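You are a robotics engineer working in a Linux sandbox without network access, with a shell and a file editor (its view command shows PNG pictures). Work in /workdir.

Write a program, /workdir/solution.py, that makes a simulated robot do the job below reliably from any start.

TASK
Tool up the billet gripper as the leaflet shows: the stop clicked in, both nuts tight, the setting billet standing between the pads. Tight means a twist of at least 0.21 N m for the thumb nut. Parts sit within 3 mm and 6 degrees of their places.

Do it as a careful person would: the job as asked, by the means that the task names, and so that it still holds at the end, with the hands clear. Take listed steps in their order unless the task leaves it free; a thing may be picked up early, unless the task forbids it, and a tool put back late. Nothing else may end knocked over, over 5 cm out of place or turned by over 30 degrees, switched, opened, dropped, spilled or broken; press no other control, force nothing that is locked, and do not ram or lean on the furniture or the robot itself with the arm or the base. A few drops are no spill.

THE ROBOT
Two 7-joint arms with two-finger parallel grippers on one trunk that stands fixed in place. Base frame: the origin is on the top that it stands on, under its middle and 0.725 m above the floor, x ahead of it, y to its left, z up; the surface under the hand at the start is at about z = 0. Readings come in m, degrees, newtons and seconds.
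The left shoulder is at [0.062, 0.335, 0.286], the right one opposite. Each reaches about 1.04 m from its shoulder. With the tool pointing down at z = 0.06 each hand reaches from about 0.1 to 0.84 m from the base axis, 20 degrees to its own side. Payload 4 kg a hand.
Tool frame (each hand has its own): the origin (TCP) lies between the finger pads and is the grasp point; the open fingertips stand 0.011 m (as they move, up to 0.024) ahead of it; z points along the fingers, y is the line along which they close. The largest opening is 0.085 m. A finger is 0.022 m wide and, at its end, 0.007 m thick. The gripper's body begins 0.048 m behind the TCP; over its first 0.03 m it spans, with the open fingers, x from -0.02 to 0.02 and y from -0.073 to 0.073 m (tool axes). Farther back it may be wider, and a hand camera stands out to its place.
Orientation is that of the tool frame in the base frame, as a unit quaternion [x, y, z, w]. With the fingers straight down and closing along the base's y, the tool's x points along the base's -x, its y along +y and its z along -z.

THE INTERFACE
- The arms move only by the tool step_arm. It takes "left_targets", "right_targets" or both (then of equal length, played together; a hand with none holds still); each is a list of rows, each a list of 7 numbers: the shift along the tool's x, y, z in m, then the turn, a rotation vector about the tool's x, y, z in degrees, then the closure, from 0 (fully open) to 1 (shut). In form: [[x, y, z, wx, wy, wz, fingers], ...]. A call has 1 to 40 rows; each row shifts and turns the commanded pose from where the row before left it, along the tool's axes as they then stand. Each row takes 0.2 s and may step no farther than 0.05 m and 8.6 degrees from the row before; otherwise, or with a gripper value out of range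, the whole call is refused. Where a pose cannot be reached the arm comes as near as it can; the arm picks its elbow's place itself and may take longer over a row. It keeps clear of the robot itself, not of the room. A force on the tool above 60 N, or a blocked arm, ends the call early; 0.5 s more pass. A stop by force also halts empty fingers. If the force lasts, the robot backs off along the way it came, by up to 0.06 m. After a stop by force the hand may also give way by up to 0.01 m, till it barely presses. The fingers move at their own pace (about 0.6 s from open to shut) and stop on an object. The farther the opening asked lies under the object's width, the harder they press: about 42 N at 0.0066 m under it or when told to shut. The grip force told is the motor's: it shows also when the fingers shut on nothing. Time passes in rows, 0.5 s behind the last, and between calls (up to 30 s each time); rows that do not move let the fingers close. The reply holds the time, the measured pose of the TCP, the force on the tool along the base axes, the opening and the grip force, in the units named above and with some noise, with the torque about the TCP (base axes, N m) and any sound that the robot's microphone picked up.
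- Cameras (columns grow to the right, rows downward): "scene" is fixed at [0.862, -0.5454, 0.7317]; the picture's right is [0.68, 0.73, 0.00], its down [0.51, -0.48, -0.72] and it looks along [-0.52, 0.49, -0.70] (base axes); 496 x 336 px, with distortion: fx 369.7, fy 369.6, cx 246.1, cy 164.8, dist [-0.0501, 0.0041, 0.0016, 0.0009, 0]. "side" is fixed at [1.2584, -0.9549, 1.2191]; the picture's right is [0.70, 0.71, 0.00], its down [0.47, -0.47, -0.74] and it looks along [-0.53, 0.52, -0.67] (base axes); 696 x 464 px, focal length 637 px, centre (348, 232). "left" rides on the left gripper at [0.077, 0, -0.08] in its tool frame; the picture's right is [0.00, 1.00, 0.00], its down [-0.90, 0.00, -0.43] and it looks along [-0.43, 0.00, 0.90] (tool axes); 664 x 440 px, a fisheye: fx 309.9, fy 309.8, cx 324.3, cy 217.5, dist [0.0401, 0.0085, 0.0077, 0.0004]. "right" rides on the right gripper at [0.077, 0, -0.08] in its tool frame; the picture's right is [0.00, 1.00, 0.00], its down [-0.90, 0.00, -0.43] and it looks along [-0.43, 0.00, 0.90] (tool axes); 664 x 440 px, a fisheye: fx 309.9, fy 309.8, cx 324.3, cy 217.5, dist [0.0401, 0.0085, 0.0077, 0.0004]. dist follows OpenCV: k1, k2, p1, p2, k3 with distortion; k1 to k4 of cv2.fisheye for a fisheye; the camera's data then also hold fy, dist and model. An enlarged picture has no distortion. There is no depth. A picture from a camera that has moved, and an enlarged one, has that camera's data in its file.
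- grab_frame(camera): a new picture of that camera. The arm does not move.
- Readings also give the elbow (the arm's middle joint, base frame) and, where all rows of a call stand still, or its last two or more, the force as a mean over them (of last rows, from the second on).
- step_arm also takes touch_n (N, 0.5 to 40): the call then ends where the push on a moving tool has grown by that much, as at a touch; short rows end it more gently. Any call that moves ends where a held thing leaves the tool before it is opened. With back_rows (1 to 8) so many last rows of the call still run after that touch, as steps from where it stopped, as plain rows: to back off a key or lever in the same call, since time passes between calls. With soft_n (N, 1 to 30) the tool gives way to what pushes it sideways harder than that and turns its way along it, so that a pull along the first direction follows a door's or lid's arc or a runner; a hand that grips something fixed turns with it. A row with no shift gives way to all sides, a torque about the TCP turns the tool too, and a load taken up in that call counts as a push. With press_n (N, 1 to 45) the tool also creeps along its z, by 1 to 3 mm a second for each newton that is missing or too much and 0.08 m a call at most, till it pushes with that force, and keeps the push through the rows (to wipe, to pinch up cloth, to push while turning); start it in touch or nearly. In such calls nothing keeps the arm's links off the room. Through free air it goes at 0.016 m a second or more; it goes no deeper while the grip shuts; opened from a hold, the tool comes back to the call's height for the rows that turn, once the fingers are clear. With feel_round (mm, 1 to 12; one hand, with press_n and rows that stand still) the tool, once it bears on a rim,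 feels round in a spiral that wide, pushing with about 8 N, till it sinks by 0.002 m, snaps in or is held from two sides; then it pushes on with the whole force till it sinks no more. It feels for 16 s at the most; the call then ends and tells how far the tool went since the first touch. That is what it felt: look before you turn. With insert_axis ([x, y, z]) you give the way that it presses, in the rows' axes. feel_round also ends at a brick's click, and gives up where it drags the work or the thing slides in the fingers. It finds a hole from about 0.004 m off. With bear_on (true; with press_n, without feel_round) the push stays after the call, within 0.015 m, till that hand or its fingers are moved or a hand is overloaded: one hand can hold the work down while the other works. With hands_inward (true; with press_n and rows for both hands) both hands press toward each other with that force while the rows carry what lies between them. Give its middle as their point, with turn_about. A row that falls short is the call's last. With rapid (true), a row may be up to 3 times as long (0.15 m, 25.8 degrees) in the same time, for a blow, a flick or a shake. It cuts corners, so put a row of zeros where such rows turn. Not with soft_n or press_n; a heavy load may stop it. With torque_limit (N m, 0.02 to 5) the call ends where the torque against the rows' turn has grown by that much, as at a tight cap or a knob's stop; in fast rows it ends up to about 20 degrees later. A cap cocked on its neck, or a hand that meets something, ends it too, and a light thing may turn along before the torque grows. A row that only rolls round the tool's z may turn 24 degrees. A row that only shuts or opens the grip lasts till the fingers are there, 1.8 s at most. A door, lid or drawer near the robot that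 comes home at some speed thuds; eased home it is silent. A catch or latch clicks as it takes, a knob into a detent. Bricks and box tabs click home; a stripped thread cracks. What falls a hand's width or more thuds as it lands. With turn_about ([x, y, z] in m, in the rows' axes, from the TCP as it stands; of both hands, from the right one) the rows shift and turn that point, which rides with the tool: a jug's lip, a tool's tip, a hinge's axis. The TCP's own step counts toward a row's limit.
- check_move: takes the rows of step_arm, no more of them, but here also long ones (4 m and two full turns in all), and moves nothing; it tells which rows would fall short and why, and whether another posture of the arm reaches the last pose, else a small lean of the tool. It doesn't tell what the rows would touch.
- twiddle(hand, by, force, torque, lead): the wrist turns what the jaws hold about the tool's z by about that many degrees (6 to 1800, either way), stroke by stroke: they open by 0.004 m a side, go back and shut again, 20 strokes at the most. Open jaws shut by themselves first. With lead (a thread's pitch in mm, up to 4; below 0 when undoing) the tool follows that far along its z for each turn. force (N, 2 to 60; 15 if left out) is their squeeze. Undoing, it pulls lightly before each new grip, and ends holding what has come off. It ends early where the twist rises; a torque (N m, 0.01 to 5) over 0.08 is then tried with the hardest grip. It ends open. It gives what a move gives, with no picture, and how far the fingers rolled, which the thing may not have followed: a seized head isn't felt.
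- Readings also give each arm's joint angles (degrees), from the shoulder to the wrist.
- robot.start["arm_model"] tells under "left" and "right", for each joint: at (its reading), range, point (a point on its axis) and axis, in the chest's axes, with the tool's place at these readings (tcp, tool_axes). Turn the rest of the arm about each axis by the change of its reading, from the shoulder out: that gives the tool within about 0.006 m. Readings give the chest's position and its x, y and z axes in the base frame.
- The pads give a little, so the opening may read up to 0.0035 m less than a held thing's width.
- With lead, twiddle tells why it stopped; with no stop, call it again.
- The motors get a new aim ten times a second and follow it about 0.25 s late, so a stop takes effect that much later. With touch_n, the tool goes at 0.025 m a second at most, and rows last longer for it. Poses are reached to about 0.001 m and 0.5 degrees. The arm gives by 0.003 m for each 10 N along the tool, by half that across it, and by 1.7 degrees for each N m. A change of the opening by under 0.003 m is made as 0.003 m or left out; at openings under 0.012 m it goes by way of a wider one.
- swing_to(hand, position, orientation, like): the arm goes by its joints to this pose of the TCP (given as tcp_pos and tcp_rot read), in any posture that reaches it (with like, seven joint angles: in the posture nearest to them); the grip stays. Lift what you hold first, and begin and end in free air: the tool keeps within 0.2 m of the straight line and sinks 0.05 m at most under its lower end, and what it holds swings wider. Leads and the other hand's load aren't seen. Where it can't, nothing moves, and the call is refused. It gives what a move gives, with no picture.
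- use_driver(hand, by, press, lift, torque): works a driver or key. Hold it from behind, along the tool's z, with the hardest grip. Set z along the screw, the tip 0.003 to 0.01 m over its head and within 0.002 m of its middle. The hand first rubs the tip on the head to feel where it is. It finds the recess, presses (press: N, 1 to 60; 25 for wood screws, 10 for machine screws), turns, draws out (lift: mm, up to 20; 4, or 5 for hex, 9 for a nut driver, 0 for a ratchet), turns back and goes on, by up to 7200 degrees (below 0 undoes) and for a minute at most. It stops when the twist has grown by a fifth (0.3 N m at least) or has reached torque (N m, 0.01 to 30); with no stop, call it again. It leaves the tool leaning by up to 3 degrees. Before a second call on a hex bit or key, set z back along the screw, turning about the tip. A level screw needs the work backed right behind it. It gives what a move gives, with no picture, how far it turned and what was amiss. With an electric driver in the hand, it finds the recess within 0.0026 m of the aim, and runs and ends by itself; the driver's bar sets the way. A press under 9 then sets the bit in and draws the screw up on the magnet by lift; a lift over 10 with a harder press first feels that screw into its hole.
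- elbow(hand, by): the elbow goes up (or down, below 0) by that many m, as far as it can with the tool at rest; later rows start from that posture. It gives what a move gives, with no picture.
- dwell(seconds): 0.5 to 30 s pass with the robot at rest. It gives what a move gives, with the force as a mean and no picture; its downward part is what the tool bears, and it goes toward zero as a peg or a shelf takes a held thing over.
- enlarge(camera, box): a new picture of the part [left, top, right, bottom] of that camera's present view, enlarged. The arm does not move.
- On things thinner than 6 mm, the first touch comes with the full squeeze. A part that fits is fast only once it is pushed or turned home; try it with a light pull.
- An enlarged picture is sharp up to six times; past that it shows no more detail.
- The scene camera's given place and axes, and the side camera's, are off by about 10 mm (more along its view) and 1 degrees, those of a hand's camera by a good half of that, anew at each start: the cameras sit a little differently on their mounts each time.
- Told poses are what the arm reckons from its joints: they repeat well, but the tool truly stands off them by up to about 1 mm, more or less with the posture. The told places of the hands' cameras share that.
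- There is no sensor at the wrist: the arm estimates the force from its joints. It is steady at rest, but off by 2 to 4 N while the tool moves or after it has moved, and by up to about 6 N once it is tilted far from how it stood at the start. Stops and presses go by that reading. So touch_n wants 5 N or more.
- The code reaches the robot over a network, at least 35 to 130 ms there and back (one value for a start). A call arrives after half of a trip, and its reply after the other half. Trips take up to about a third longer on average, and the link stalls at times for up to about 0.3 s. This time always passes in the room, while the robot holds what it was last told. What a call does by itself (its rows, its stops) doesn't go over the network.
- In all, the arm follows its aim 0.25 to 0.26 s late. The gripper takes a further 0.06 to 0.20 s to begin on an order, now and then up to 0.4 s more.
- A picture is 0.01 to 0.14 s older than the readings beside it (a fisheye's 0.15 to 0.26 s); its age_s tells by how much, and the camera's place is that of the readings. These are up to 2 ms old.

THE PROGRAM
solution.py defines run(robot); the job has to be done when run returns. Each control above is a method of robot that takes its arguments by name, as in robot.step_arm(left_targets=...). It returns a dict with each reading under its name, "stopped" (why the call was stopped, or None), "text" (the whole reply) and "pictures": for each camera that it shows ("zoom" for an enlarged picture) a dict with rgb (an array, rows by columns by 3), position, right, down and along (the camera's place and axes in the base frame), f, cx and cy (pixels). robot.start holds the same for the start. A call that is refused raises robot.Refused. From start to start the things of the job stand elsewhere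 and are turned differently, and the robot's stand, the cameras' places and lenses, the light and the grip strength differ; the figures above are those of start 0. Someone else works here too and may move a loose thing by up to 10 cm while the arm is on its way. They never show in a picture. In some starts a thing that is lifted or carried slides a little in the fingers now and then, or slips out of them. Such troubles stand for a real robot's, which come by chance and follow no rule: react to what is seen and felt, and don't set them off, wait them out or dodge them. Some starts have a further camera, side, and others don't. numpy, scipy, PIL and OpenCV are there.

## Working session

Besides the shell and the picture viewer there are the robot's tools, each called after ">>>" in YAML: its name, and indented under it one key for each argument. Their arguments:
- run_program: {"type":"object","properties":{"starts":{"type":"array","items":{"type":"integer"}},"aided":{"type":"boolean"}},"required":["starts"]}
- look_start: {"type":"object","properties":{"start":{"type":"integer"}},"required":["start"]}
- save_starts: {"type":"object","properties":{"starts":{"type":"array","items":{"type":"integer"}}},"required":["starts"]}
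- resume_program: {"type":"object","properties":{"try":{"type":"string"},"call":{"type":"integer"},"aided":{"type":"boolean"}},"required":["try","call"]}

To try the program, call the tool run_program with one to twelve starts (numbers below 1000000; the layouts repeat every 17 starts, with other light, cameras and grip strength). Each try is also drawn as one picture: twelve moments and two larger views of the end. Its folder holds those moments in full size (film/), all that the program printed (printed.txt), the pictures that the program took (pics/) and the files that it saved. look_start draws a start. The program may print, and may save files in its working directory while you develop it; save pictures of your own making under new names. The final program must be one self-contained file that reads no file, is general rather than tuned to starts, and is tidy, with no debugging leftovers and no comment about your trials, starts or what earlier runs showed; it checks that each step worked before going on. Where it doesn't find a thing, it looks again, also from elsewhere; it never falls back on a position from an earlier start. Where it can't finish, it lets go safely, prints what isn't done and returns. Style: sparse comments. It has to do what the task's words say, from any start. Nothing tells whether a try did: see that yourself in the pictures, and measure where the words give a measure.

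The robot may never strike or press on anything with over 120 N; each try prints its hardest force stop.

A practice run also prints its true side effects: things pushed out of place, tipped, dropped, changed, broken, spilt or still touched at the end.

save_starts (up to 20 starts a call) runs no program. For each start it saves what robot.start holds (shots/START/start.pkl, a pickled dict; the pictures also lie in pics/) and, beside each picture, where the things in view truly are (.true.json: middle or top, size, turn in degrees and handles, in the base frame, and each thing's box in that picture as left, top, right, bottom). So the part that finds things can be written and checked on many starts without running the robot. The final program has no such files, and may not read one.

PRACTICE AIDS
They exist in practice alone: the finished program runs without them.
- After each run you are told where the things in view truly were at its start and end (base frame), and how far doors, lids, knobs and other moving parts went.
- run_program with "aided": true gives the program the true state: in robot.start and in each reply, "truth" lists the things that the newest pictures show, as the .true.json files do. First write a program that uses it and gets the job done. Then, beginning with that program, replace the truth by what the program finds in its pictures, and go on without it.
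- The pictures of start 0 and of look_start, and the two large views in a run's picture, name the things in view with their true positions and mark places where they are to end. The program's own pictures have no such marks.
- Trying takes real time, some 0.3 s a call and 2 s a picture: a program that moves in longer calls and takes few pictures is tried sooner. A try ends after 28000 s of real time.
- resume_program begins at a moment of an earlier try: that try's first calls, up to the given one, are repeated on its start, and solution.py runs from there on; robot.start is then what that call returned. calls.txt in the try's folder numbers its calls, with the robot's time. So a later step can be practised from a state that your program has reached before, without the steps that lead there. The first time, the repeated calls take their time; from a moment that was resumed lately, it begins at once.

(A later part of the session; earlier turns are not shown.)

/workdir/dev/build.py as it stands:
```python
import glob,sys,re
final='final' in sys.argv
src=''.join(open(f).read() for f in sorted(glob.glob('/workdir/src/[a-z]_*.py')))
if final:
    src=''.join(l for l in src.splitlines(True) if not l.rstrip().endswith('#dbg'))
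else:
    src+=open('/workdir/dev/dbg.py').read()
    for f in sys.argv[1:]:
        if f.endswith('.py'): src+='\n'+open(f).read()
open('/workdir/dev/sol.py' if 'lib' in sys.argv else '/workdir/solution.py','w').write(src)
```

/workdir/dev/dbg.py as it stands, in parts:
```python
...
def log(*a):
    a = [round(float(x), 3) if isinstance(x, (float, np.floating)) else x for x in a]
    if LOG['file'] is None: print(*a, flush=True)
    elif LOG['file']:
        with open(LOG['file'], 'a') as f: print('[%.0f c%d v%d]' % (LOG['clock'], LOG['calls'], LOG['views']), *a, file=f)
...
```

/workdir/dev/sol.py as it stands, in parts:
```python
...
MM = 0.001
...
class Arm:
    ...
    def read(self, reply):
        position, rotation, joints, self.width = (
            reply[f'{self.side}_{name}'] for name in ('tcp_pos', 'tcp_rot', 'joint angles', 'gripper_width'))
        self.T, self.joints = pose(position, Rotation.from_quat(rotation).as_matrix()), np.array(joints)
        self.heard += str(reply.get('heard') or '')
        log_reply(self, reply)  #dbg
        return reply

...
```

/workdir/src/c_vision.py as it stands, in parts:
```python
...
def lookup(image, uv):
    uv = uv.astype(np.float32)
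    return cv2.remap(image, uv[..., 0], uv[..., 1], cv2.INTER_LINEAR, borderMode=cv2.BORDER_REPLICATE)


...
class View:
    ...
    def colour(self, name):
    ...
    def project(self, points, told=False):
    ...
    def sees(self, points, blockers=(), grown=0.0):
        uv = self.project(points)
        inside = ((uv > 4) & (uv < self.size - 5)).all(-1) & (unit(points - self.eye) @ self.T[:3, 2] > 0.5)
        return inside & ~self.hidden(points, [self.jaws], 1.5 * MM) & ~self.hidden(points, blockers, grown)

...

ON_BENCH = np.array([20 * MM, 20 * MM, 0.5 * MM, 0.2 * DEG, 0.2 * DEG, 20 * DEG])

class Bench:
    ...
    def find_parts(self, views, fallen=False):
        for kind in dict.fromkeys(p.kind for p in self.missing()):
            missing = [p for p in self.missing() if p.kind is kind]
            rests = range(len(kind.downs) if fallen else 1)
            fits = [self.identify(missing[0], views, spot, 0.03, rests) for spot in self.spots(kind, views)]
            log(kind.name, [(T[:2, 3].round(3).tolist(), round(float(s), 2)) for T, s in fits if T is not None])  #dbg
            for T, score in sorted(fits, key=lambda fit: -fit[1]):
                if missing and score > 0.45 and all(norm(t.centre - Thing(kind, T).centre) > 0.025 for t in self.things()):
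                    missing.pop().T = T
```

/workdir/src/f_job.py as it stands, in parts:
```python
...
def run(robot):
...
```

```bash
cd /workdir
echo "LOG['strict']=True" > dev/strict.py; python dev/build.py dev/strict.py
```

```text
(no output)
```

>>> run_program:
  starts: [10,21,29]

```text
start 10: the program crashed; ended at 84 s after 39 calls; force stops 0; side effects: none; picture: runs/009_start10/film.png
truly, at the start (base frame, m): gripper finger middle [0.48, -0.208, 0.026], turned -159.0 degrees; jaw pad middle [0.424, 0.022, 0.027], turned -169.0 degrees; gripper finger middle [0.616, -0.258, 0.026], turned -24.0 degrees; jaw pad middle [0.675, -0.042, 0.027], turned 12.0 degrees; setting billet middle [0.713, 0.023, 0.04], turned -30.0 degrees; thumb nut middle [0.295, -0.014, 0.009], turned 122.0 degrees; thumb nut middle [0.599, -0.149, 0.009], turned 106.0 degrees; end stop middle [0.263, -0.087, 0.015], turned -178.0 degrees; leaflet middle [0.473, 0.228, 0.133], turned 12.0 degrees
truly, at the end (base frame, m): gripper finger middle [0.48, -0.208, 0.026], turned -159.0 degrees; jaw pad middle [0.424, 0.022, 0.027], turned -169.0 degrees; gripper finger middle [0.616, -0.258, 0.026], turned -24.0 degrees; jaw pad middle [0.675, -0.042, 0.027], turned 12.0 degrees; setting billet middle [0.713, 0.023, 0.04], turned -30.0 degrees; thumb nut middle [0.295, -0.014, 0.009], turned 122.0 degrees; thumb nut middle [0.599, -0.149, 0.009], turned 106.0 degrees; end stop middle [0.263, -0.087, 0.015], turned -178.0 degrees; leaflet middle [0.473, 0.228, 0.133], turned 12.0 degrees
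Traceback (most recent call last):
  File "solution.py", line 1372, in run
    job.work()
    ~~~~~~~~^^
  File "solution.py", line 1354, in work
    self.mount(seat)
    ~~~~~~~~~~^^^^^^
  File "solution.py", line 1311, in mount
    self.fetch(seat)
    ~~~~~~~~~~^^^^^^
  File "solution.py", line 1185, in fetch
    in_place = self.confirm(part, pick)
  File "solution.py", line 1118, in confirm
    self.bench.forget_moved([wide])
    ~~~~~~~~~~~~~~~~~~~~~~~^^^^^^^^
  File "solution.py", line 634, in forget_moved
    share = coloured_share(part, [v for v in views if norm(v.eye - part.centre) < 0.35], self.solids(part))
  File "solution.py", line 526, in coloured_share
    values = np.concatenate([lookup(v.colour(thing.kind.colour), v.project(points)[None])[0][v.sees(points, blockers, 2 * MM)]
ValueError: need at least one array to concatenate

start 21: the program crashed; ended at 98 s after 42 calls; force stops 0; side effects: none; picture: runs/009_start21/film.png
truly, at the start (base frame, m): gripper finger middle [0.214, 0.168, 0.026], turned 76.0 degrees; jaw pad middle [0.093, 0.074, 0.027], turned 161.0 degrees; gripper finger middle [0.282, -0.149, 0.026], turned 107.0 degrees; jaw pad middle [0.09, -0.131, 0.027], turned -104.0 degrees; setting billet middle [0.266, -0.328, 0.04], turned -115.0 degrees; thumb nut middle [0.004, 0.198, 0.009], turned -112.0 degrees; thumb nut middle [0.21, -0.197, 0.009], turned -30.0 degrees; end stop middle [0.241, 0.273, 0.015], turned 10.0 degrees; leaflet middle [0.476, -0.054, 0.133], turned -97.0 degrees; red scrap tray middle [0.218, -0.55, 0.015], turned -90.0 degrees; leaflet middle [0.509, -0.8, 0.133], turned -90.0 degrees
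truly, at the end (base frame, m): gripper finger middle [0.214, 0.168, 0.026], turned 76.0 degrees; jaw pad middle [0.093, 0.074, 0.027], turned 161.0 degrees; gripper finger middle [0.282, -0.149, 0.026], turned 107.0 degrees; jaw pad middle [0.09, -0.131, 0.027], turned -104.0 degrees; setting billet middle [0.266, -0.328, 0.04], turned -115.0 degrees; thumb nut middle [0.004, 0.198, 0.009], turned -112.0 degrees; thumb nut middle [0.21, -0.197, 0.009], turned -30.0 degrees; end stop middle [0.241, 0.273, 0.015], turned 10.0 degrees; leaflet middle [0.476, -0.054, 0.133], turned -97.0 degrees
Traceback (most recent call last):
  File "solution.py", line 1372, in run
    job.work()
    ~~~~~~~~^^
  File "solution.py", line 1354, in work
    self.mount(seat)
    ~~~~~~~~~~^^^^^^
  File "solution.py", line 1311, in mount
    self.fetch(seat)
    ~~~~~~~~~~^^^^^^
  File "solution.py", line 1185, in fetch
    in_place = self.confirm(part, pick)
  File "solution.py", line 1118, in confirm
    self.bench.forget_moved([wide])
    ~~~~~~~~~~~~~~~~~~~~~~~^^^^^^^^
  File "solution.py", line 634, in forget_moved
    share = coloured_share(part, [v for v in views if norm(v.eye - part.centre) < 0.35], self.solids(part))
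  File "solution.py", line 526, in coloured_share
    values = np.concatenate([lookup(v.colour(thing.kind.colour), v.project(points)[None])[0][v.sees(points, blockers, 2 * MM)]
ValueError: need at least one array to concatenate

start 29: the program crashed; ended at 81 s after 41 calls; force stops 0; side effects: none; picture: runs/009_start29/film.png
truly, at the start (base frame, m): gripper finger middle [0.307, 0.287, 0.026], turned -13.0 degrees; jaw pad middle [0.279, 0.221, 0.027], turned 95.0 degrees; gripper finger middle [0.339, -0.072, 0.026], turned -28.0 degrees; jaw pad middle [0.179, -0.033, 0.027], turned -122.0 degrees; setting billet middle [0.077, -0.074, 0.04], turned -114.0 degrees; thumb nut middle [0.077, 0.236, 0.009], turned -165.0 degrees; thumb nut middle [0.198, -0.171, 0.009], turned -69.0 degrees; end stop middle [0.231, 0.333, 0.015], turned -19.0 degrees; leaflet middle [0.564, 0.05, 0.133], turned -78.0 degrees
truly, at the end (base frame, m): gripper finger middle [0.307, 0.287, 0.026], turned -13.0 degrees; jaw pad middle [0.279, 0.221, 0.027], turned 95.0 degrees; gripper finger middle [0.339, -0.072, 0.026], turned -28.0 degrees; jaw pad middle [0.179, -0.033, 0.027], turned -122.0 degrees; setting billet middle [0.077, -0.074, 0.04], turned -114.0 degrees; thumb nut middle [0.077, 0.236, 0.009], turned -165.0 degrees; thumb nut middle [0.198, -0.171, 0.009], turned -69.0 degrees; end stop middle [0.231, 0.333, 0.015], turned -19.0 degrees; leaflet middle [0.564, 0.05, 0.133], turned -78.0 degrees
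Traceback (most recent call last):
  File "solution.py", line 1372, in run
    job.work()
    ~~~~~~~~^^
  File "solution.py", line 1354, in work
    self.mount(seat)
    ~~~~~~~~~~^^^^^^
  File "solution.py", line 1311, in mount
    self.fetch(seat)
    ~~~~~~~~~~^^^^^^
  File "solution.py", line 1185, in fetch
    in_place = self.confirm(part, pick)
  File "solution.py", line 1118, in confirm
    self.bench.forget_moved([wide])
    ~~~~~~~~~~~~~~~~~~~~~~~^^^^^^^^
  File "solution.py", line 634, in forget_moved
    share = coloured_share(part, [v for v in views if norm(v.eye - part.centre) < 0.35], self.solids(part))
  File "solution.py", line 526, in coloured_share
    values = np.concatenate([lookup(v.colour(thing.kind.colour), v.project(points)[None])[0][v.sees(points, blockers, 2 * MM)]
ValueError: need at least one array to concatenate
```

```bash
cd /workdir; python - <<'E'
s=open('/workdir/src/c_vision.py').read()
old=s[s.index("    values = np.concatenate([lookup(v.colour"):s.index("ON_BENCH =")]
new='''    values = [value for v in views
              for value in lookup(v.colour(thing.kind.colour), v.project(points)[None])[0][v.sees(points, blockers, 2 * MM)]]
    return np.mean(values) if len(values) > 0.6 * len(points) else None


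'''
s=s.replace(old,new)
s=s.replace("for T, s in fits if T is not None])  #dbg","for T, s in fits if s > 0.3])  #dbg")
open('/workdir/src/c_vision.py','w').write(s)
E
python dev/build.py dev/strict.py; cut -c1-200 runs/009_start21/log.txt; cut -c1-220 runs/009_start21/moves.txt | grep -v dwell
```

```text
[45 c21 v6] body 0 [183.12  -0.06  -0.  ] 0.516
[45 c21 v6] body 10 [182.64   1.31   0.  ] 0.751
[45 c21 v6] leaflet [478.61 -54.55   0.09] [0.25, 0.27, 0.24, 0.55, 0.46, 0.39, 0.27, 0.24, 0.15, 0.45, 0.38, 0.46] [-0.12 -0.62] [0.7  0.61]
[50 c22 v6] route [0, 6, 1] 0 [  70.   14.    0.  113.   -0.   53. -150.]
[56 c26 v7] route [0, 1] 0 [ 70.  14.   0. 113.  -0.  53. -60.]
[63 c29 v8] route [0, 1] 0 [ 70.  14.   0. 113.   0.  53.  30.]
[69 c32 v9] route [0, 1] 0 [ 70.  14.   0. 113.   0.  53. 120.]
[76 c35 v10] calibrated [182.5   1.    0. ] yaw 90.0 tilt 0.2 0.792 [ 3.86  0.98  9.41 -0.29  0.64  0.54]
[76 c35 v10] gripper finger [([0.283, -0.148], 0.82), ([0.283, -0.148], 0.82), ([0.215, 0.17], 0.79), ([0.215, 0.17], 0.79)]
[76 c35 v10] jaw pad [([0.091, -0.131], 0.81), ([0.093, 0.075], 0.8)]
[76 c35 v10] setting billet [([0.236, 0.262], 0.05), ([0.215, -0.196], 0.09), ([-0.013, 0.203], 0.03), ([0.267, -0.328], 0.86), ([0.271, -0.357], 0.33), ([0.451, -0.586], 0.26), ([0.537, -0.607], 0.25
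[76 c35 v10] end stop [([0.212, -0.193], 0.32), ([0.004, 0.199], 0.34), ([0.242, 0.275], 0.8), ([0.441, -0.586], 0.38), ([0.538, -0.6], 0.24), ([0.499, -0.6], 0.15), ([0.496, -0.601], 0.18)]
[76 c35 v10] thumb nut [([0.211, -0.195], 0.85), ([0.004, 0.2], 0.72), ([0.552, -0.599], 0.19), ([0.456, -0.597], 0.25), ([0.499, -0.6], 0.14), ([0.499, -0.602], 0.11)]
[76 c35 v10] === STEP end stop call 35 view 10
[76 c35 v10] pick end stop [241.5 275.2  40. ] yaw 76.0 tilt 180.0 1.488 [73. 53. -0. 57.  0. 70.  3.] put None
[87 c36 v10] route [0, 7, 1] 0.008 [73. 53. -0. 57.  0. 70.  3.]
[98 c42 v12] confirm end stop [241.5 273.9   0.8] yaw -104.0 tilt 0.0 0.86 [-0.04 -1.32 -0.02  0.   -0.    0.  ]
0 0.0 None r [ 431.6 -424.6  290.3] yaw -179.9 tilt 179.7 F [0.0, 0.0, 0.0] Mz 0.0 w 0.0852 0.2 [  42.   27.   84.   98.  -27.   80. -134.] []
0 0.0 None l [542.9 -20.2 303.9] yaw -179.9 tilt 180.0 F [0.0, 0.0, 0.0] Mz 0.0 w 0.0852 0.1 [ 33.  43.  -9.  45.   6.  93. 141.] []
1 1.4 step_arm l [542.9 -20.2 379.2] yaw 180.0 tilt 179.9 F [0.6, 0.4, -0.5] Mz 0.21 w 0.0852 0.0 [ 34.  46.  -8.  23.   6. 111. 142.] []
2 2.6 step_arm r [ 431.3 -425.   350.1] yaw 180.0 tilt 179.7 F [2.1, 1.1, -1.0] Mz 0.04 w 0.0852 0.1 [  44.   24.   86.   90.  -24.   89. -137.] []
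3 5.6 swing_to l [449.2 270.4 420.2] yaw -160.2 tilt 179.8 F [-0.1, 0.5, 0.4] Mz 0.18 w 0.0852 0.2 [  6.  11.  -3.  73.   0.  96. 151.] []
4 18.6 swing_to r [199.8 119.7 329.9] yaw 179.8 tilt 179.7 F [0.8, -0.7, 0.5] Mz 0.03 w 0.0852 0.1 [ 72.  22.  -0.  74.   0.  83. 107.] []
7 22.8 swing_to r [ 560.7 -100.5  330.3] yaw 90.1 tilt 179.7 F [0.0, 1.3, 0.0] Mz 0.15 w 0.0852 0.1 [24. 34. -1. 54.  0. 91. 65.] []
10 26.9 swing_to r [269.5 -99.9 330.5] yaw 90.2 tilt 179.8 F [2.5, 0.4, 1.3] Mz -0.01 w 0.0852 0.0 [ 43.   0.  -5. 102.   0.  78.  42.] []
13 34.6 swing_to r [199.9 119.2 329.8] yaw 0.0 tilt 179.8 F [2.0, -0.5, -0.5] Mz 0.08 w 0.0852 0.1 [ 73.  22.   1.  74.  -0.  84. -72.] []
16 39.9 swing_to r [ 270.  -100.1  329.6] yaw -89.8 tilt 179.8 F [1.1, 2.6, 1.1] Mz 0.08 w 0.0852 0.1 [  53.    0.    6.  102.   -0.   78. -137.] []
19 43.9 swing_to r [ 560.2 -100.   329.8] yaw -90.0 tilt 179.8 F [0.7, 1.2, 1.1] Mz 0.06 w 0.0852 0.1 [  26.   34.    3.   55.   -1.   91. -114.] []
22 50.5 swing_to l [330.  600.5 449.9] yaw -120.1 tilt 179.7 F [0.7, -1.2, 0.6] Mz 0.06 w 0.0852 0.0 [-45.  10.   0.  69.  -0. 101. 166.] []
23 53.4 swing_to r [182.1   1.4 280.3] yaw -80.0 tilt 179.8 F [2.3, -1.5, 0.0] Mz 0.09 w 0.0852 0.1 [  66.    8.   -4.  103.    1.   69. -150.] []
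24 55.0 swing_to r [182.2   0.7 195.2] yaw -80.0 tilt 179.7 F [0.7, 0.8, 0.9] Mz 0.02 w 0.0852 0.1 [  68.   14.   -1.  113.    0.   53. -150.] []
27 61.5 swing_to r [182.6   1.  195.2] yaw 9.9 tilt 179.7 F [1.0, 0.4, 1.3] Mz 0.14 w 0.0852 0.1 [ 68.  14.  -2. 113.   1.  53. -61.] []
30 68.0 swing_to r [182.6   1.3 195.7] yaw 99.8 tilt 179.8 F [-0.3, 0.3, 0.5] Mz 0.08 w 0.0852 0.0 [ 68.  14.  -2. 113.   1.  53.  29.] []
33 74.5 swing_to r [182.1   1.4 195.1] yaw -170.1 tilt 179.8 F [0.2, 0.0, 1.3] Mz -0.03 w 0.0852 0.0 [ 67.  14.  -4. 113.   1.  53. 119.] []
36 87.2 step_arm r [182.1   1.4 195.1] yaw -170.1 tilt 179.8 F [0.2, 0.1, 1.4] Mz -0.02 w 0.0364 0.1 [ 67.  14.  -4. 113.   1.  53. 119.] []
37 91.6 swing_to r [222.1 152.9 359.5] yaw 132.7 tilt 179.4 F [-0.6, 0.7, -0.6] Mz 0.04 w 0.0364 0.0 [70. 28. -2. 61.  0. 92. 61.] []
38 95.3 swing_to r [241.8 275.4 117.1] yaw 76.0 tilt 179.9 F [2.0, 0.5, -0.1] Mz 0.06 w 0.0364 0.1 [73. 53. -0. 57.  0. 69.  2.] []
```

>>> run_program:
  starts: [10,21,29]

```text
start 10: the program ran to its end; ended at 891 s after 317 calls; force stops 0; side effects: none; picture: runs/010_start10/film.png
truly, at the start (base frame, m): gripper finger middle [0.48, -0.208, 0.026], turned -159.0 degrees; jaw pad middle [0.424, 0.022, 0.027], turned -169.0 degrees; gripper finger middle [0.616, -0.258, 0.026], turned -24.0 degrees; jaw pad middle [0.675, -0.042, 0.027], turned 12.0 degrees; setting billet middle [0.713, 0.023, 0.04], turned -30.0 degrees; thumb nut middle [0.295, -0.014, 0.009], turned 122.0 degrees; thumb nut middle [0.599, -0.149, 0.009], turned 106.0 degrees; end stop middle [0.263, -0.087, 0.015], turned -178.0 degrees; leaflet middle [0.473, 0.228, 0.133], turned 12.0 degrees
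truly, at the end (base frame, m): gripper finger middle [0.437, -0.068, 0.091], turned -180.0 degrees; jaw pad middle [0.525, -0.069, 0.104], turned 0.0 degrees; gripper finger middle [0.562, -0.068, 0.091], turned 0.0 degrees; jaw pad middle [0.475, -0.069, 0.104], turned -180.0 degrees; setting billet middle [0.499, -0.07, 0.113], turned 1.0 degrees; thumb nut middle [0.415, -0.068, 0.085], turned 93.0 degrees; thumb nut middle [0.585, -0.068, 0.085], turned -175.0 degrees; end stop middle [0.5, -0.068, 0.058], turned 168.0 degrees; leaflet middle [0.473, 0.228, 0.133], turned 12.0 degrees
The gripper is tooled up.

start 21: the program ran to its end; ended at 1053 s after 391 calls; force stops 0; side effects: none; picture: runs/010_start21/film.png
truly, at the start (base frame, m): gripper finger middle [0.214, 0.168, 0.026], turned 76.0 degrees; jaw pad middle [0.093, 0.074, 0.027], turned 161.0 degrees; gripper finger middle [0.282, -0.149, 0.026], turned 107.0 degrees; jaw pad middle [0.09, -0.131, 0.027], turned -104.0 degrees; setting billet middle [0.266, -0.328, 0.04], turned -115.0 degrees; thumb nut middle [0.004, 0.198, 0.009], turned -112.0 degrees; thumb nut middle [0.21, -0.197, 0.009], turned -30.0 degrees; end stop middle [0.241, 0.273, 0.015], turned 10.0 degrees; leaflet middle [0.476, -0.054, 0.133], turned -97.0 degrees; red scrap tray middle [0.218, -0.55, 0.015], turned -90.0 degrees; leaflet middle [0.509, -0.8, 0.133], turned -90.0 degrees
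truly, at the end (base frame, m): gripper finger middle [0.182, -0.062, 0.091], turned -90.0 degrees; jaw pad middle [0.182, -0.025, 0.104], turned -90.0 degrees; gripper finger middle [0.182, 0.063, 0.091], turned 90.0 degrees; jaw pad middle [0.183, 0.025, 0.104], turned 90.0 degrees; setting billet middle [0.183, -0.001, 0.113], turned -180.0 degrees; thumb nut middle [0.182, 0.085, 0.085], turned -176.0 degrees; thumb nut middle [0.182, -0.085, 0.085], turned -65.0 degrees; end stop middle [0.182, 0.0, 0.058], turned -2.0 degrees; leaflet middle [0.476, -0.054, 0.133], turned -97.0 degrees
The gripper is tooled up.

start 29: the program ran to its end; ended at 997 s after 381 calls; force stops 0; side effects: none; picture: runs/010_start29/film.png
truly, at the start (base frame, m): gripper finger middle [0.307, 0.287, 0.026], turned -13.0 degrees; jaw pad middle [0.279, 0.221, 0.027], turned 95.0 degrees; gripper finger middle [0.339, -0.072, 0.026], turned -28.0 degrees; jaw pad middle [0.179, -0.033, 0.027], turned -122.0 degrees; setting billet middle [0.077, -0.074, 0.04], turned -114.0 degrees; thumb nut middle [0.077, 0.236, 0.009], turned -165.0 degrees; thumb nut middle [0.198, -0.171, 0.009], turned -69.0 degrees; end stop middle [0.231, 0.333, 0.015], turned -19.0 degrees; leaflet middle [0.564, 0.05, 0.133], turned -78.0 degrees
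truly, at the end (base frame, m): gripper finger middle [0.232, 0.038, 0.091], turned -90.0 degrees; jaw pad middle [0.232, 0.075, 0.104], turned -90.0 degrees; gripper finger middle [0.232, 0.163, 0.091], turned 90.0 degrees; jaw pad middle [0.232, 0.125, 0.104], turned 90.0 degrees; setting billet middle [0.231, 0.099, 0.113], turned 0.0 degrees; thumb nut middle [0.232, 0.015, 0.085], turned -97.0 degrees; thumb nut middle [0.232, 0.185, 0.085], turned 78.0 degrees; end stop middle [0.232, 0.1, 0.058], turned -62.0 degrees; leaflet middle [0.564, 0.05, 0.133], turned -78.0 degrees
Stopped: the setting billet is not seen in its place. Not done: setting billet
```

```bash
cd /workdir; cp -r src /workdir/dev/src_v1; grep -v "route\|brought" runs/010_start21/log.txt | cut -c1-190 | tail -n +10
```

```text
[75 c35 v10] === STEP end stop call 35 view 10
[75 c35 v10] pick end stop [241.7 274.9  40.1] yaw 72.2 tilt 180.0 1.485 [73. 53. -0. 57.  0. 70. -1.] put None
[97 c42 v12] confirm end stop [241.4 273.8   0.9] yaw -107.8 tilt 0.0 0.831 [-0.3  -1.08 -0.02  0.    0.    0.  ]
[101 c44 v12] at part [ 0.42 -0.32 -0.43 -0.07  0.11  0.23]
[110 c50 v13] load end stop 0.911 [-0.06 -0.3  -0.38 -0.    0.2   0.  ] 0.954 [ 0.34 -0.28 -0.83 -0.01  0.3  -0.  ]
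[110 c50 v13] body seen 0.834 [-0.03 -0.16  0.6  -0.01  0.    0.  ]
[124 c60 v14] load end stop 0.893 [ 0.35  0.15 -0.16  0.01  0.01  0.  ] 0.883 [ 0.45  0.16 -0.3   0.01  0.02  0.  ]
[124 c60 v14] inserted 0 [ 0.26 -0.13  1.23  0.2   0.26 -0.09]
[132 c65 v14]    reply step_arm press_n=28 ['heard: snap']
[136 c70 v15] body seen 0.873 [ 0.1   0.16 -0.54 -0.01  0.01  0.  ]
[136 c70 v15]   mounted end stop 0.858 [-0.31  0.08 -0.94 -0.02 -0.03 -0.  ] [-0.1  0.1 43.3] yaw -0.1 tilt 0.3
[136 c70 v15] inspect end stop True [-0.05 -0.05  0.29  0.17  0.23 -0.09]
[136 c70 v15] === STEP gripper finger call 70 view 15
[136 c70 v15] pick gripper finger [ 290.1 -172.2   43.6] yaw 106.0 tilt 179.4 1.898 [ 34.  15.   0. 132.  -1.  34.  73.] put None
[146 c77 v17] confirm gripper finger [ 282.6 -148.4   -0.9] yaw -73.5 tilt 0.5 0.943 [-0.14 -0.36  0.18 -0.   -0.11  0.48]
[150 c79 v17] at part [ 0.42  0.29 -0.34 -0.02 -0.29 -0.06]
[160 c86 v18] load gripper finger 0.997 [ 0.6   0.23 -1.25 -0.29 -0.25  0.02] 0.997 [ 0.58  0.23 -1.36 -0.3  -0.57  0.01]
[160 c86 v18] body seen 0.921 [ 0.4   0.14 -0.14 -0.    0.    0.  ]
[172 c94 v19] load gripper finger 0.947 [-0.03 -0.13 -0.07 -0.17 -0.16  0.02] 0.947 [-0.04 -0.13 -0.08 -0.17 -0.2   0.02]
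[172 c94 v19] inserted 0 [-0.25  0.33  0.81 -0.29 -0.41  0.28]
[177 c98 v20] body seen 0.85 [-0.31 -0.05  0.7  -0.    0.   -0.01]
[177 c98 v20]   mounted gripper finger 0.933 [ 0.41 -0.03 -0.58  0.01  0.15  0.04] [62.8 -0.2 65.2] yaw -179.7 tilt 0.4
[177 c98 v20] inspect gripper finger True [ 0.16  0.3   0.22 -0.28 -0.27  0.32]
[177 c98 v20] === STEP gripper finger call 98 view 20
[177 c98 v20] pick gripper finger [209.  144.9  45.9] yaw 76.0 tilt 179.5 2.914 [72. 36. -0. 92. -0. 52.  4.] put None
[182 c104 v22] confirm gripper finger [218.4 166.6   1.2] yaw -92.8 tilt 0.5 0.081 [ 3.42 -2.85  0.01 -0.    0.   11.13]
[204 c114 v25] gripper finger [([0.249, 0.219], 0.84), ([0.249, 0.219], 0.84)]
[204 c114 v25] pick gripper finger [244.6 194.   44.6] yaw 80.1 tilt 179.6 2.86 [71. 43.  0. 79.  0. 58.  9.] put None
[215 c120 v27] confirm gripper finger [249.  218.7   0.2] yaw -100.0 tilt 0.4 0.941 [-0.09 -0.24  0.31 -0.02  0.02 -0.03]
[219 c122 v27] at part [-0.62 -0.51 -0.32 -0.18  0.07 -0.02]
[233 c129 v28] load gripper finger 0.82 [-1.79  0.56  0.94  0.02 -2.76  0.24] 0.82 [-1.79  0.56  0.91  0.02 -2.82  0.24]
[233 c129 v28] body seen 0.879 [-0.73 -0.54 -0.67  0.01  0.    0.01]
[244 c135 v29] load gripper finger 0.888 [-0.5  -0.21 -0.03  0.08 -0.36  0.02] 0.906 [-0.47 -0.21 -0.08  0.08 -0.41  0.01]
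[244 c135 v29] inserted 0 [ 0.2   0.17  0.89 -0.01 -0.21  0.16]
[248 c139 v30] body seen 0.925 [ 0.19 -0.03  1.01  0.01  0.01 -0.01]
[248 c139 v30]   mounted gripper finger 0.974 [-0.36  0.11 -1.46 -0.03  0.12 -0.23] [-62.2   0.2  64.4] yaw -0.1 tilt 0.1
[248 c139 v30] inspect gripper finger True [-0.16  0.28 -0.58 -0.04 -0.09 -0.07]
[248 c139 v30] === STEP thumb nut call 139 view 30
[248 c139 v30] pick thumb nut [  3.8 199.7  28.7] yaw 120.4 tilt 180.0 2.566 [96. 35. -0. 77. -0. 68. 25.] put None
[265 c146 v32] confirm thumb nut [  4.4 198.7  -0. ] yaw -59.6 tilt 0.0 0.841 [ 0.62 -1.03  0.01 -0.   -0.    0.  ]
[270 c148 v32] at part [ 0.25 -0.81 -1.34 -0.27 -0.01 -0.42]
[283 c156 v33] load thumb nut 0.974 [-1.75  0.28 -0.59  0.02 -0.42 -0.  ] 0.995 [-1.04  0.31 -1.26  0.02  0.16 -0.  ]
[283 c156 v33] body seen 0.826 [ 0.6   0.47 -0.25 -0.01  0.   -0.  ]
[291 c162 v34] load thumb nut 0.979 [ 0.63 -0.22 -0.51  0.01 -0.26 -0.  ] 0.983 [ 1.11 -0.2  -1.    0.02  0.1  -0.  ]
[291 c162 v34] inserted 0 [-0.06 -0.18  7.33 -0.34 -0.06 -0.1 ]
[343 c166 v34]    reply twiddle by=720 lead=1.25 torque=0.2 ['fingers rolled: 720.0', 'strokes: 5']
[403 c168 v34]    reply twiddle by=720 lead=1.25 torque=0.2 ['fingers rolled: 720.0', 'strokes: 5']
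[462 c170 v34]    reply twiddle by=720 lead=1.25 torque=0.2 ['fingers rolled: 720.0', 'strokes: 5']
[484 c172 v34]    reply twiddle by=720 lead=1.25 torque=0.2 ['fingers rolled: 12.0', 'strokes: 2', 'stopped: the twist at the wrist rose to the torque asked for']
[497 c173 v34]    reply twiddle by=20 lead=1.25 torque=0.25 ['fingers rolled: 20.0', 'strokes: 2']
[510 c174 v34]    reply twiddle by=20 lead=1.25 torque=0.3 ['fingers rolled: 20.0', 'strokes: 2']
[515 c175 v34]    reply twiddle by=20 lead=1.25 torque=0.35 ['fingers rolled: 20.0', 'strokes: 1']
[518 c178 v35] body seen 0.791 [-0.24 -0.19 -0.59  0.    0.01  0.01]
[518 c178 v35]   mounted thumb nut 0.941 [ 0.21 -0.13  0.09  0.01  0.03  0.  ] [84.9 -0.2 77.1] yaw -0.0 tilt 0.0
[518 c178 v35] inspect thumb nut True [ 0.21 -0.13  0.09  0.01  0.03  0.  ]
[518 c178 v35] === STEP thumb nut call 178 view 35
[518 c178 v35] pick thumb nut [ 214.3 -192.1   28.3] yaw 46.1 tilt 165.0 1.759 [ 43.  21.   0. 129.   1.  44.   2.] put [ 484.2 -382.4   29.1] yaw -30.0 tilt 165.0
[528 c185 v37] confirm thumb nut [ 210.7 -196.3   -0.7] yaw -133.9 tilt 0.0 0.913 [-0.22 -0.72  0.02 -0.   -0.    0.  ]
[532 c187 v37] at part [-0.74  0.04 -0.36  0.26  0.22  0.05]
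[546 c195 v38] load thumb nut 1.0 [-1.08 -0.23 -0.45  0.11 -0.71 -0.  ] 1.0 [-0.27 -0.22 -1.33  0.14 -0.22 -0.  ]
[553 c200 v38] pick thumb nut [ 480.9 -380.2   29.4] yaw -0.0 tilt 179.7 1.93 [ -7.  30.  -0. 107.  -0.  43.   7.] put None
[558 c206 v40] confirm thumb nut [ 481.8 -380.9    0.6] yaw 180.0 tilt 0.3 0.931 [ 1.08 -0.74 -0.02 -0.   -0.    0.  ]
[562 c208 v40] at part [ 0.51  0.21 -0.71 -0.27 -0.07 -0.08]
[576 c216 v41] load thumb nut 0.747 [ 4.13  0.08  0.52 -0.01  2.97  0.  ] 1.0 [ 1.1  -0.05  3.44  0.    0.53  0.  ]
[576 c216 v41] body seen 0.82 [ 0.04  0.15 -0.39 -0.   -0.   -0.  ]
[588 c226 v42] load thumb nut 0.771 [ 3.96  0.22  0.13 -0.01  3.62  0.  ] 1.0 [-0.36  0.14  4.4  -0.02  0.06  0.  ]
[588 c226 v42] inserted 0 [0.32 0.01 8.43 0.2  0.1  0.27]
[641 c230 v42]    reply twiddle by=720 lead=1.25 torque=0.2 ['fingers rolled: 720.0', 'strokes: 5']
[701 c232 v42]    reply twiddle by=720 lead=1.25 torque=0.2 ['fingers rolled: 720.0', 'strokes: 5']
[761 c234 v42]    reply twiddle by=720 lead=1.25 torque=0.2 ['fingers rolled: 720.0', 'strokes: 5']
[782 c236 v42]    reply twiddle by=720 lead=1.25 torque=0.2 ['fingers rolled: 2.0', 'strokes: 2', 'stopped: the twist at the wrist rose to the torque asked for']
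[794 c237 v42]    reply twiddle by=20 lead=1.25 torque=0.25 ['fingers rolled: 1.0', 'strokes: 2', 'stopped: the twist at the wrist rose to the torque asked for']
[806 c238 v42]    reply twiddle by=20 lead=1.25 torque=0.3 ['fingers rolled: 20.0', 'strokes: 2']
[812 c239 v42]    reply twiddle by=20 lead=1.25 torque=0.35 ['fingers rolled: 20.0', 'strokes: 1']
[814 c242 v43] body seen 0.843 [-0.27 -0.37  0.14  0.   -0.    0.01]
[814 c242 v43]   mounted thumb nut 0.927 [ 0.34 -0.01 -0.63 -0.    0.03  0.  ] [-85.   -0.3  77.3] yaw 180.0 tilt 0.0
[814 c242 v43] inspect thumb nut True [ 0.34 -0.01  0.29 -0.    0.03  0.  ]
[814 c242 v43] === STEP jaw pad call 242 view 43
[814 c242 v43] pick jaw pad [  92.7 -122.6   53.2] yaw 76.3 tilt 164.6 1.26 [ 79.  19.  -0. 127.  -1.  50.  -2.] put [  7.  155.9  53.7] yaw -30.0 tilt 165.0
[823 c249 v45] confirm jaw pad [  90.  -131.2   -0.4] yaw -104.3 tilt 0.5 0.882 [-0.56 -0.4   0.07 -0.02 -0.03 -0.62]
[827 c251 v45] at part [-1.34  0.06 -0.25  0.07  0.19 -0.05]
[841 c259 v46] load jaw pad 0.87 [-1.54  0.24 -0.2  -0.15 -1.29  0.13] 0.858 [-1.48  0.23 -0.37 -0.13 -1.42  0.13]
[848 c264 v46] pick jaw pad [  4.5 157.8  56.1] yaw 149.8 tilt 179.9 2.217 [96. 35. -0. 92.  0. 53. 53.] put None
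[864 c272 v48] confirm jaw pad [  0.5 160.5   1.7] yaw 150.0 tilt 0.2 0.888 [ 0.28  0.21 -0.32 -0.01 -0.09  0.27]
[867 c274 v48] at part [ 0.41 -0.52  0.04  0.09  0.18  0.06]
[876 c281 v49] load jaw pad 0.946 [-0.68  0.16  0.12 -0.01 -1.27  0.09] 0.946 [-0.68  0.16  0.12 -0.01 -1.28  0.09]
[876 c281 v49] body seen 0.855 [ 0.35  0.93  0.42 -0.    0.   -0.01]
[876 c281 v49]   mounted gripper finger 0.977 [ 0.14 -0.23 -0.26  0.03  0.08 -0.25] [62.6 -0.3 65. ] yaw -179.9 tilt 0.3
[894 c292 v50] load jaw pad 0.545 [ 0.19 -0.09  0.53 -0.02  0.03 -0.21] 0.539 [-0.02 -0.08  0.82 -0.04  0.07 -0.24]
[894 c292 v50] inserted 0 [ 0.3   0.44  0.77  0.   -0.38 -0.12]
[899 c296 v51] body seen 0.915 [ 0.06 -0.19  0.33  0.    0.   -0.01]
[899 c296 v51]   mounted jaw pad 0.93 [ 0.29 -0.79 -0.22  0.05  0.11  0.1 ] [24.9 -0.9 77.7] yaw 0.1 tilt 0.5
[899 c296 v51] inspect jaw pad True [ 0.9  -0.23  0.67 -0.2  -0.45  0.05]
[899 c296 v51] === STEP jaw pad call 296 view 51
[899 c296 v51] pick jaw pad [91.7 75.2 53. ] yaw 71.3 tilt 179.0 3.14 [ 85.  20.  -0. 105.  -1.  54. -13.] put [ 38.1 160.   52.4] yaw 90.0 tilt 180.0
[906 c302 v53] confirm jaw pad [92.8 75.3  0.6] yaw 161.6 tilt 1.0 0.854 [-0.05  0.03  0.02 -0.04 -0.02  0.3 ]
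[910 c304 v53] at part [ 0.38 -0.94  0.42 -0.02 -0.29  0.3 ]
[917 c310 v54] load jaw pad 0.957 [-0.71  0.04 -0.14 -0.33 -1.21  0.52] 0.976 [-0.68  0.04 -0.27 -0.34 -1.27  0.51]
[926 c315 v54] pick jaw pad [ 45.5 159.7  55.5] yaw 0.1 tilt 179.7 2.657 [ 91.  34.  -0.  93.  -0.  53. -91.] put None
[936 c322 v56] confirm jaw pad [ 40.6 159.9   1.3] yaw -179.5 tilt 0.3 0.906 [ 0.23 -0.01 -0.15 -0.01  0.06  0.33]
[940 c324 v56] at part [ 0.08  0.48 -0.48  0.11  0.01  0.11]
[952 c331 v57] load jaw pad 0.91 [-0.55 -0.04 -0.1  -0.06 -1.25  0.03] 0.897 [-0.57 -0.05 -0.06 -0.05 -1.24  0.03]
[952 c331 v57] body seen 0.825 [-0.12 -0.3  -0.21 -0.    0.   -0.  ]
[952 c331 v57]   mounted gripper finger 0.896 [ 0.2  -0.31 -0.09 -0.12  0.04  0.3 ] [-62.5  -0.   64.3] yaw 0.2 tilt 0.2
[970 c342 v58] load jaw pad 0.852 [-0.3  -0.11 -0.06  0.06 -0.85  0.09] 0.852 [-0.33 -0.12 -0.01  0.07 -0.84  0.1 ]
[970 c342 v58] inserted 0 [-0.31  0.01  1.08 -1.11  0.16  0.  ]
[974 c346 v59] body seen 0.922 [-0.1   0.15  0.05  0.   -0.    0.  ]
[974 c346 v59]   mounted jaw pad 0.907 [ 0.15  0.08  0.17  0.23 -0.   -0.03] [-25.1   0.3  77.5] yaw -179.8 tilt 1.0
[974 c346 v59] inspect jaw pad True [-0.29  0.1   0.47 -1.03  0.1   0.2 ]
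[974 c346 v59] === STEP setting billet call 346 view 59
[974 c346 v59] pick setting billet [ 269.6 -329.    83. ] yaw -22.5 tilt 165.3 0.725 [ -7.  13.   0. 126.  -5.  55. -13.] put [ 476.8 -381.9   83.9] yaw -150.0 tilt 165.0
[983 c352 v61] confirm setting billet [ 266.2 -328.1   -0.8] yaw 155.7 tilt 0.3 0.938 [-0.28 -0.15  0.16  0.07 -0.01 -1.79]
[986 c354 v61] at part [ 1.08  0.12 -0.03 -0.17  0.08  0.12]
[998 c360 v62] load setting billet 0.444 [ 3.31  0.14  0.07 -0.05 -0.02  0.04] 0.957 [ 1.63  0.63  6.   -0.06 -1.06  0.05]
[1005 c365 v62] pick setting billet [ 479.3 -380.    85.2] yaw 29.6 tilt 179.8 1.129 [ -7.  25.   0. 103.   0.  52.  37.] put None
[1017 c371 v64] confirm setting billet [ 479.7 -379.8    0.8] yaw -150.4 tilt 0.1 0.792 [ 0.65  0.13  0.02 -0.   -0.05 -0.06]
[1020 c373 v64] at part [-0.9  -0.46 -0.64 -0.07  0.09 -0.01]
[1035 c381 v65] load setting billet 0.918 [ 0.39  0.61 -0.17 -0.42  0.08 -0.01] 0.914 [ 0.4   0.61 -0.2  -0.42  0.07 -0.02]
[1035 c381 v65] body seen 0.755 [ 0.04  0.03 -0.06 -0.   -0.   -0.  ]
[1035 c381 v65]   mounted jaw pad 0.957 [-0.11 -0.08 -0.01  0.06  0.06  0.09] [24.8 -0.8 77.7] yaw 0.1 tilt 0.4
[1035 c381 v65]   mounted jaw pad 0.904 [ 0.11  0.07  0.03  0.08 -0.07 -0.24] [-25.    0.2  77.5] yaw 180.0 tilt 1.0
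[1049 c387 v66] load setting billet 0.635 [-0.06  0.08  0.08 -0.08 -0.01 -0.06] 0.632 [-0.07  0.08  0.12 -0.08 -0.   -0.06]
[1049 c387 v66] inserted 0 [ 0.7  -0.6   0.37 -0.25 -0.44  0.04]
[1053 c391 v67] body seen 0.954 [ 0.11  0.08  0.17  0.   -0.    0.  ]
[1053 c391 v67]   mounted setting billet 0.776 [ 0.65 -0.68 -0.14  0.04  0.05  0.18] [-1.4 -1.7 73.6] yaw 0.3 tilt 0.9
[1053 c391 v67] inspect setting billet True [ 1.71 -1.39  0.64 -0.76 -0.57  0.28]
```

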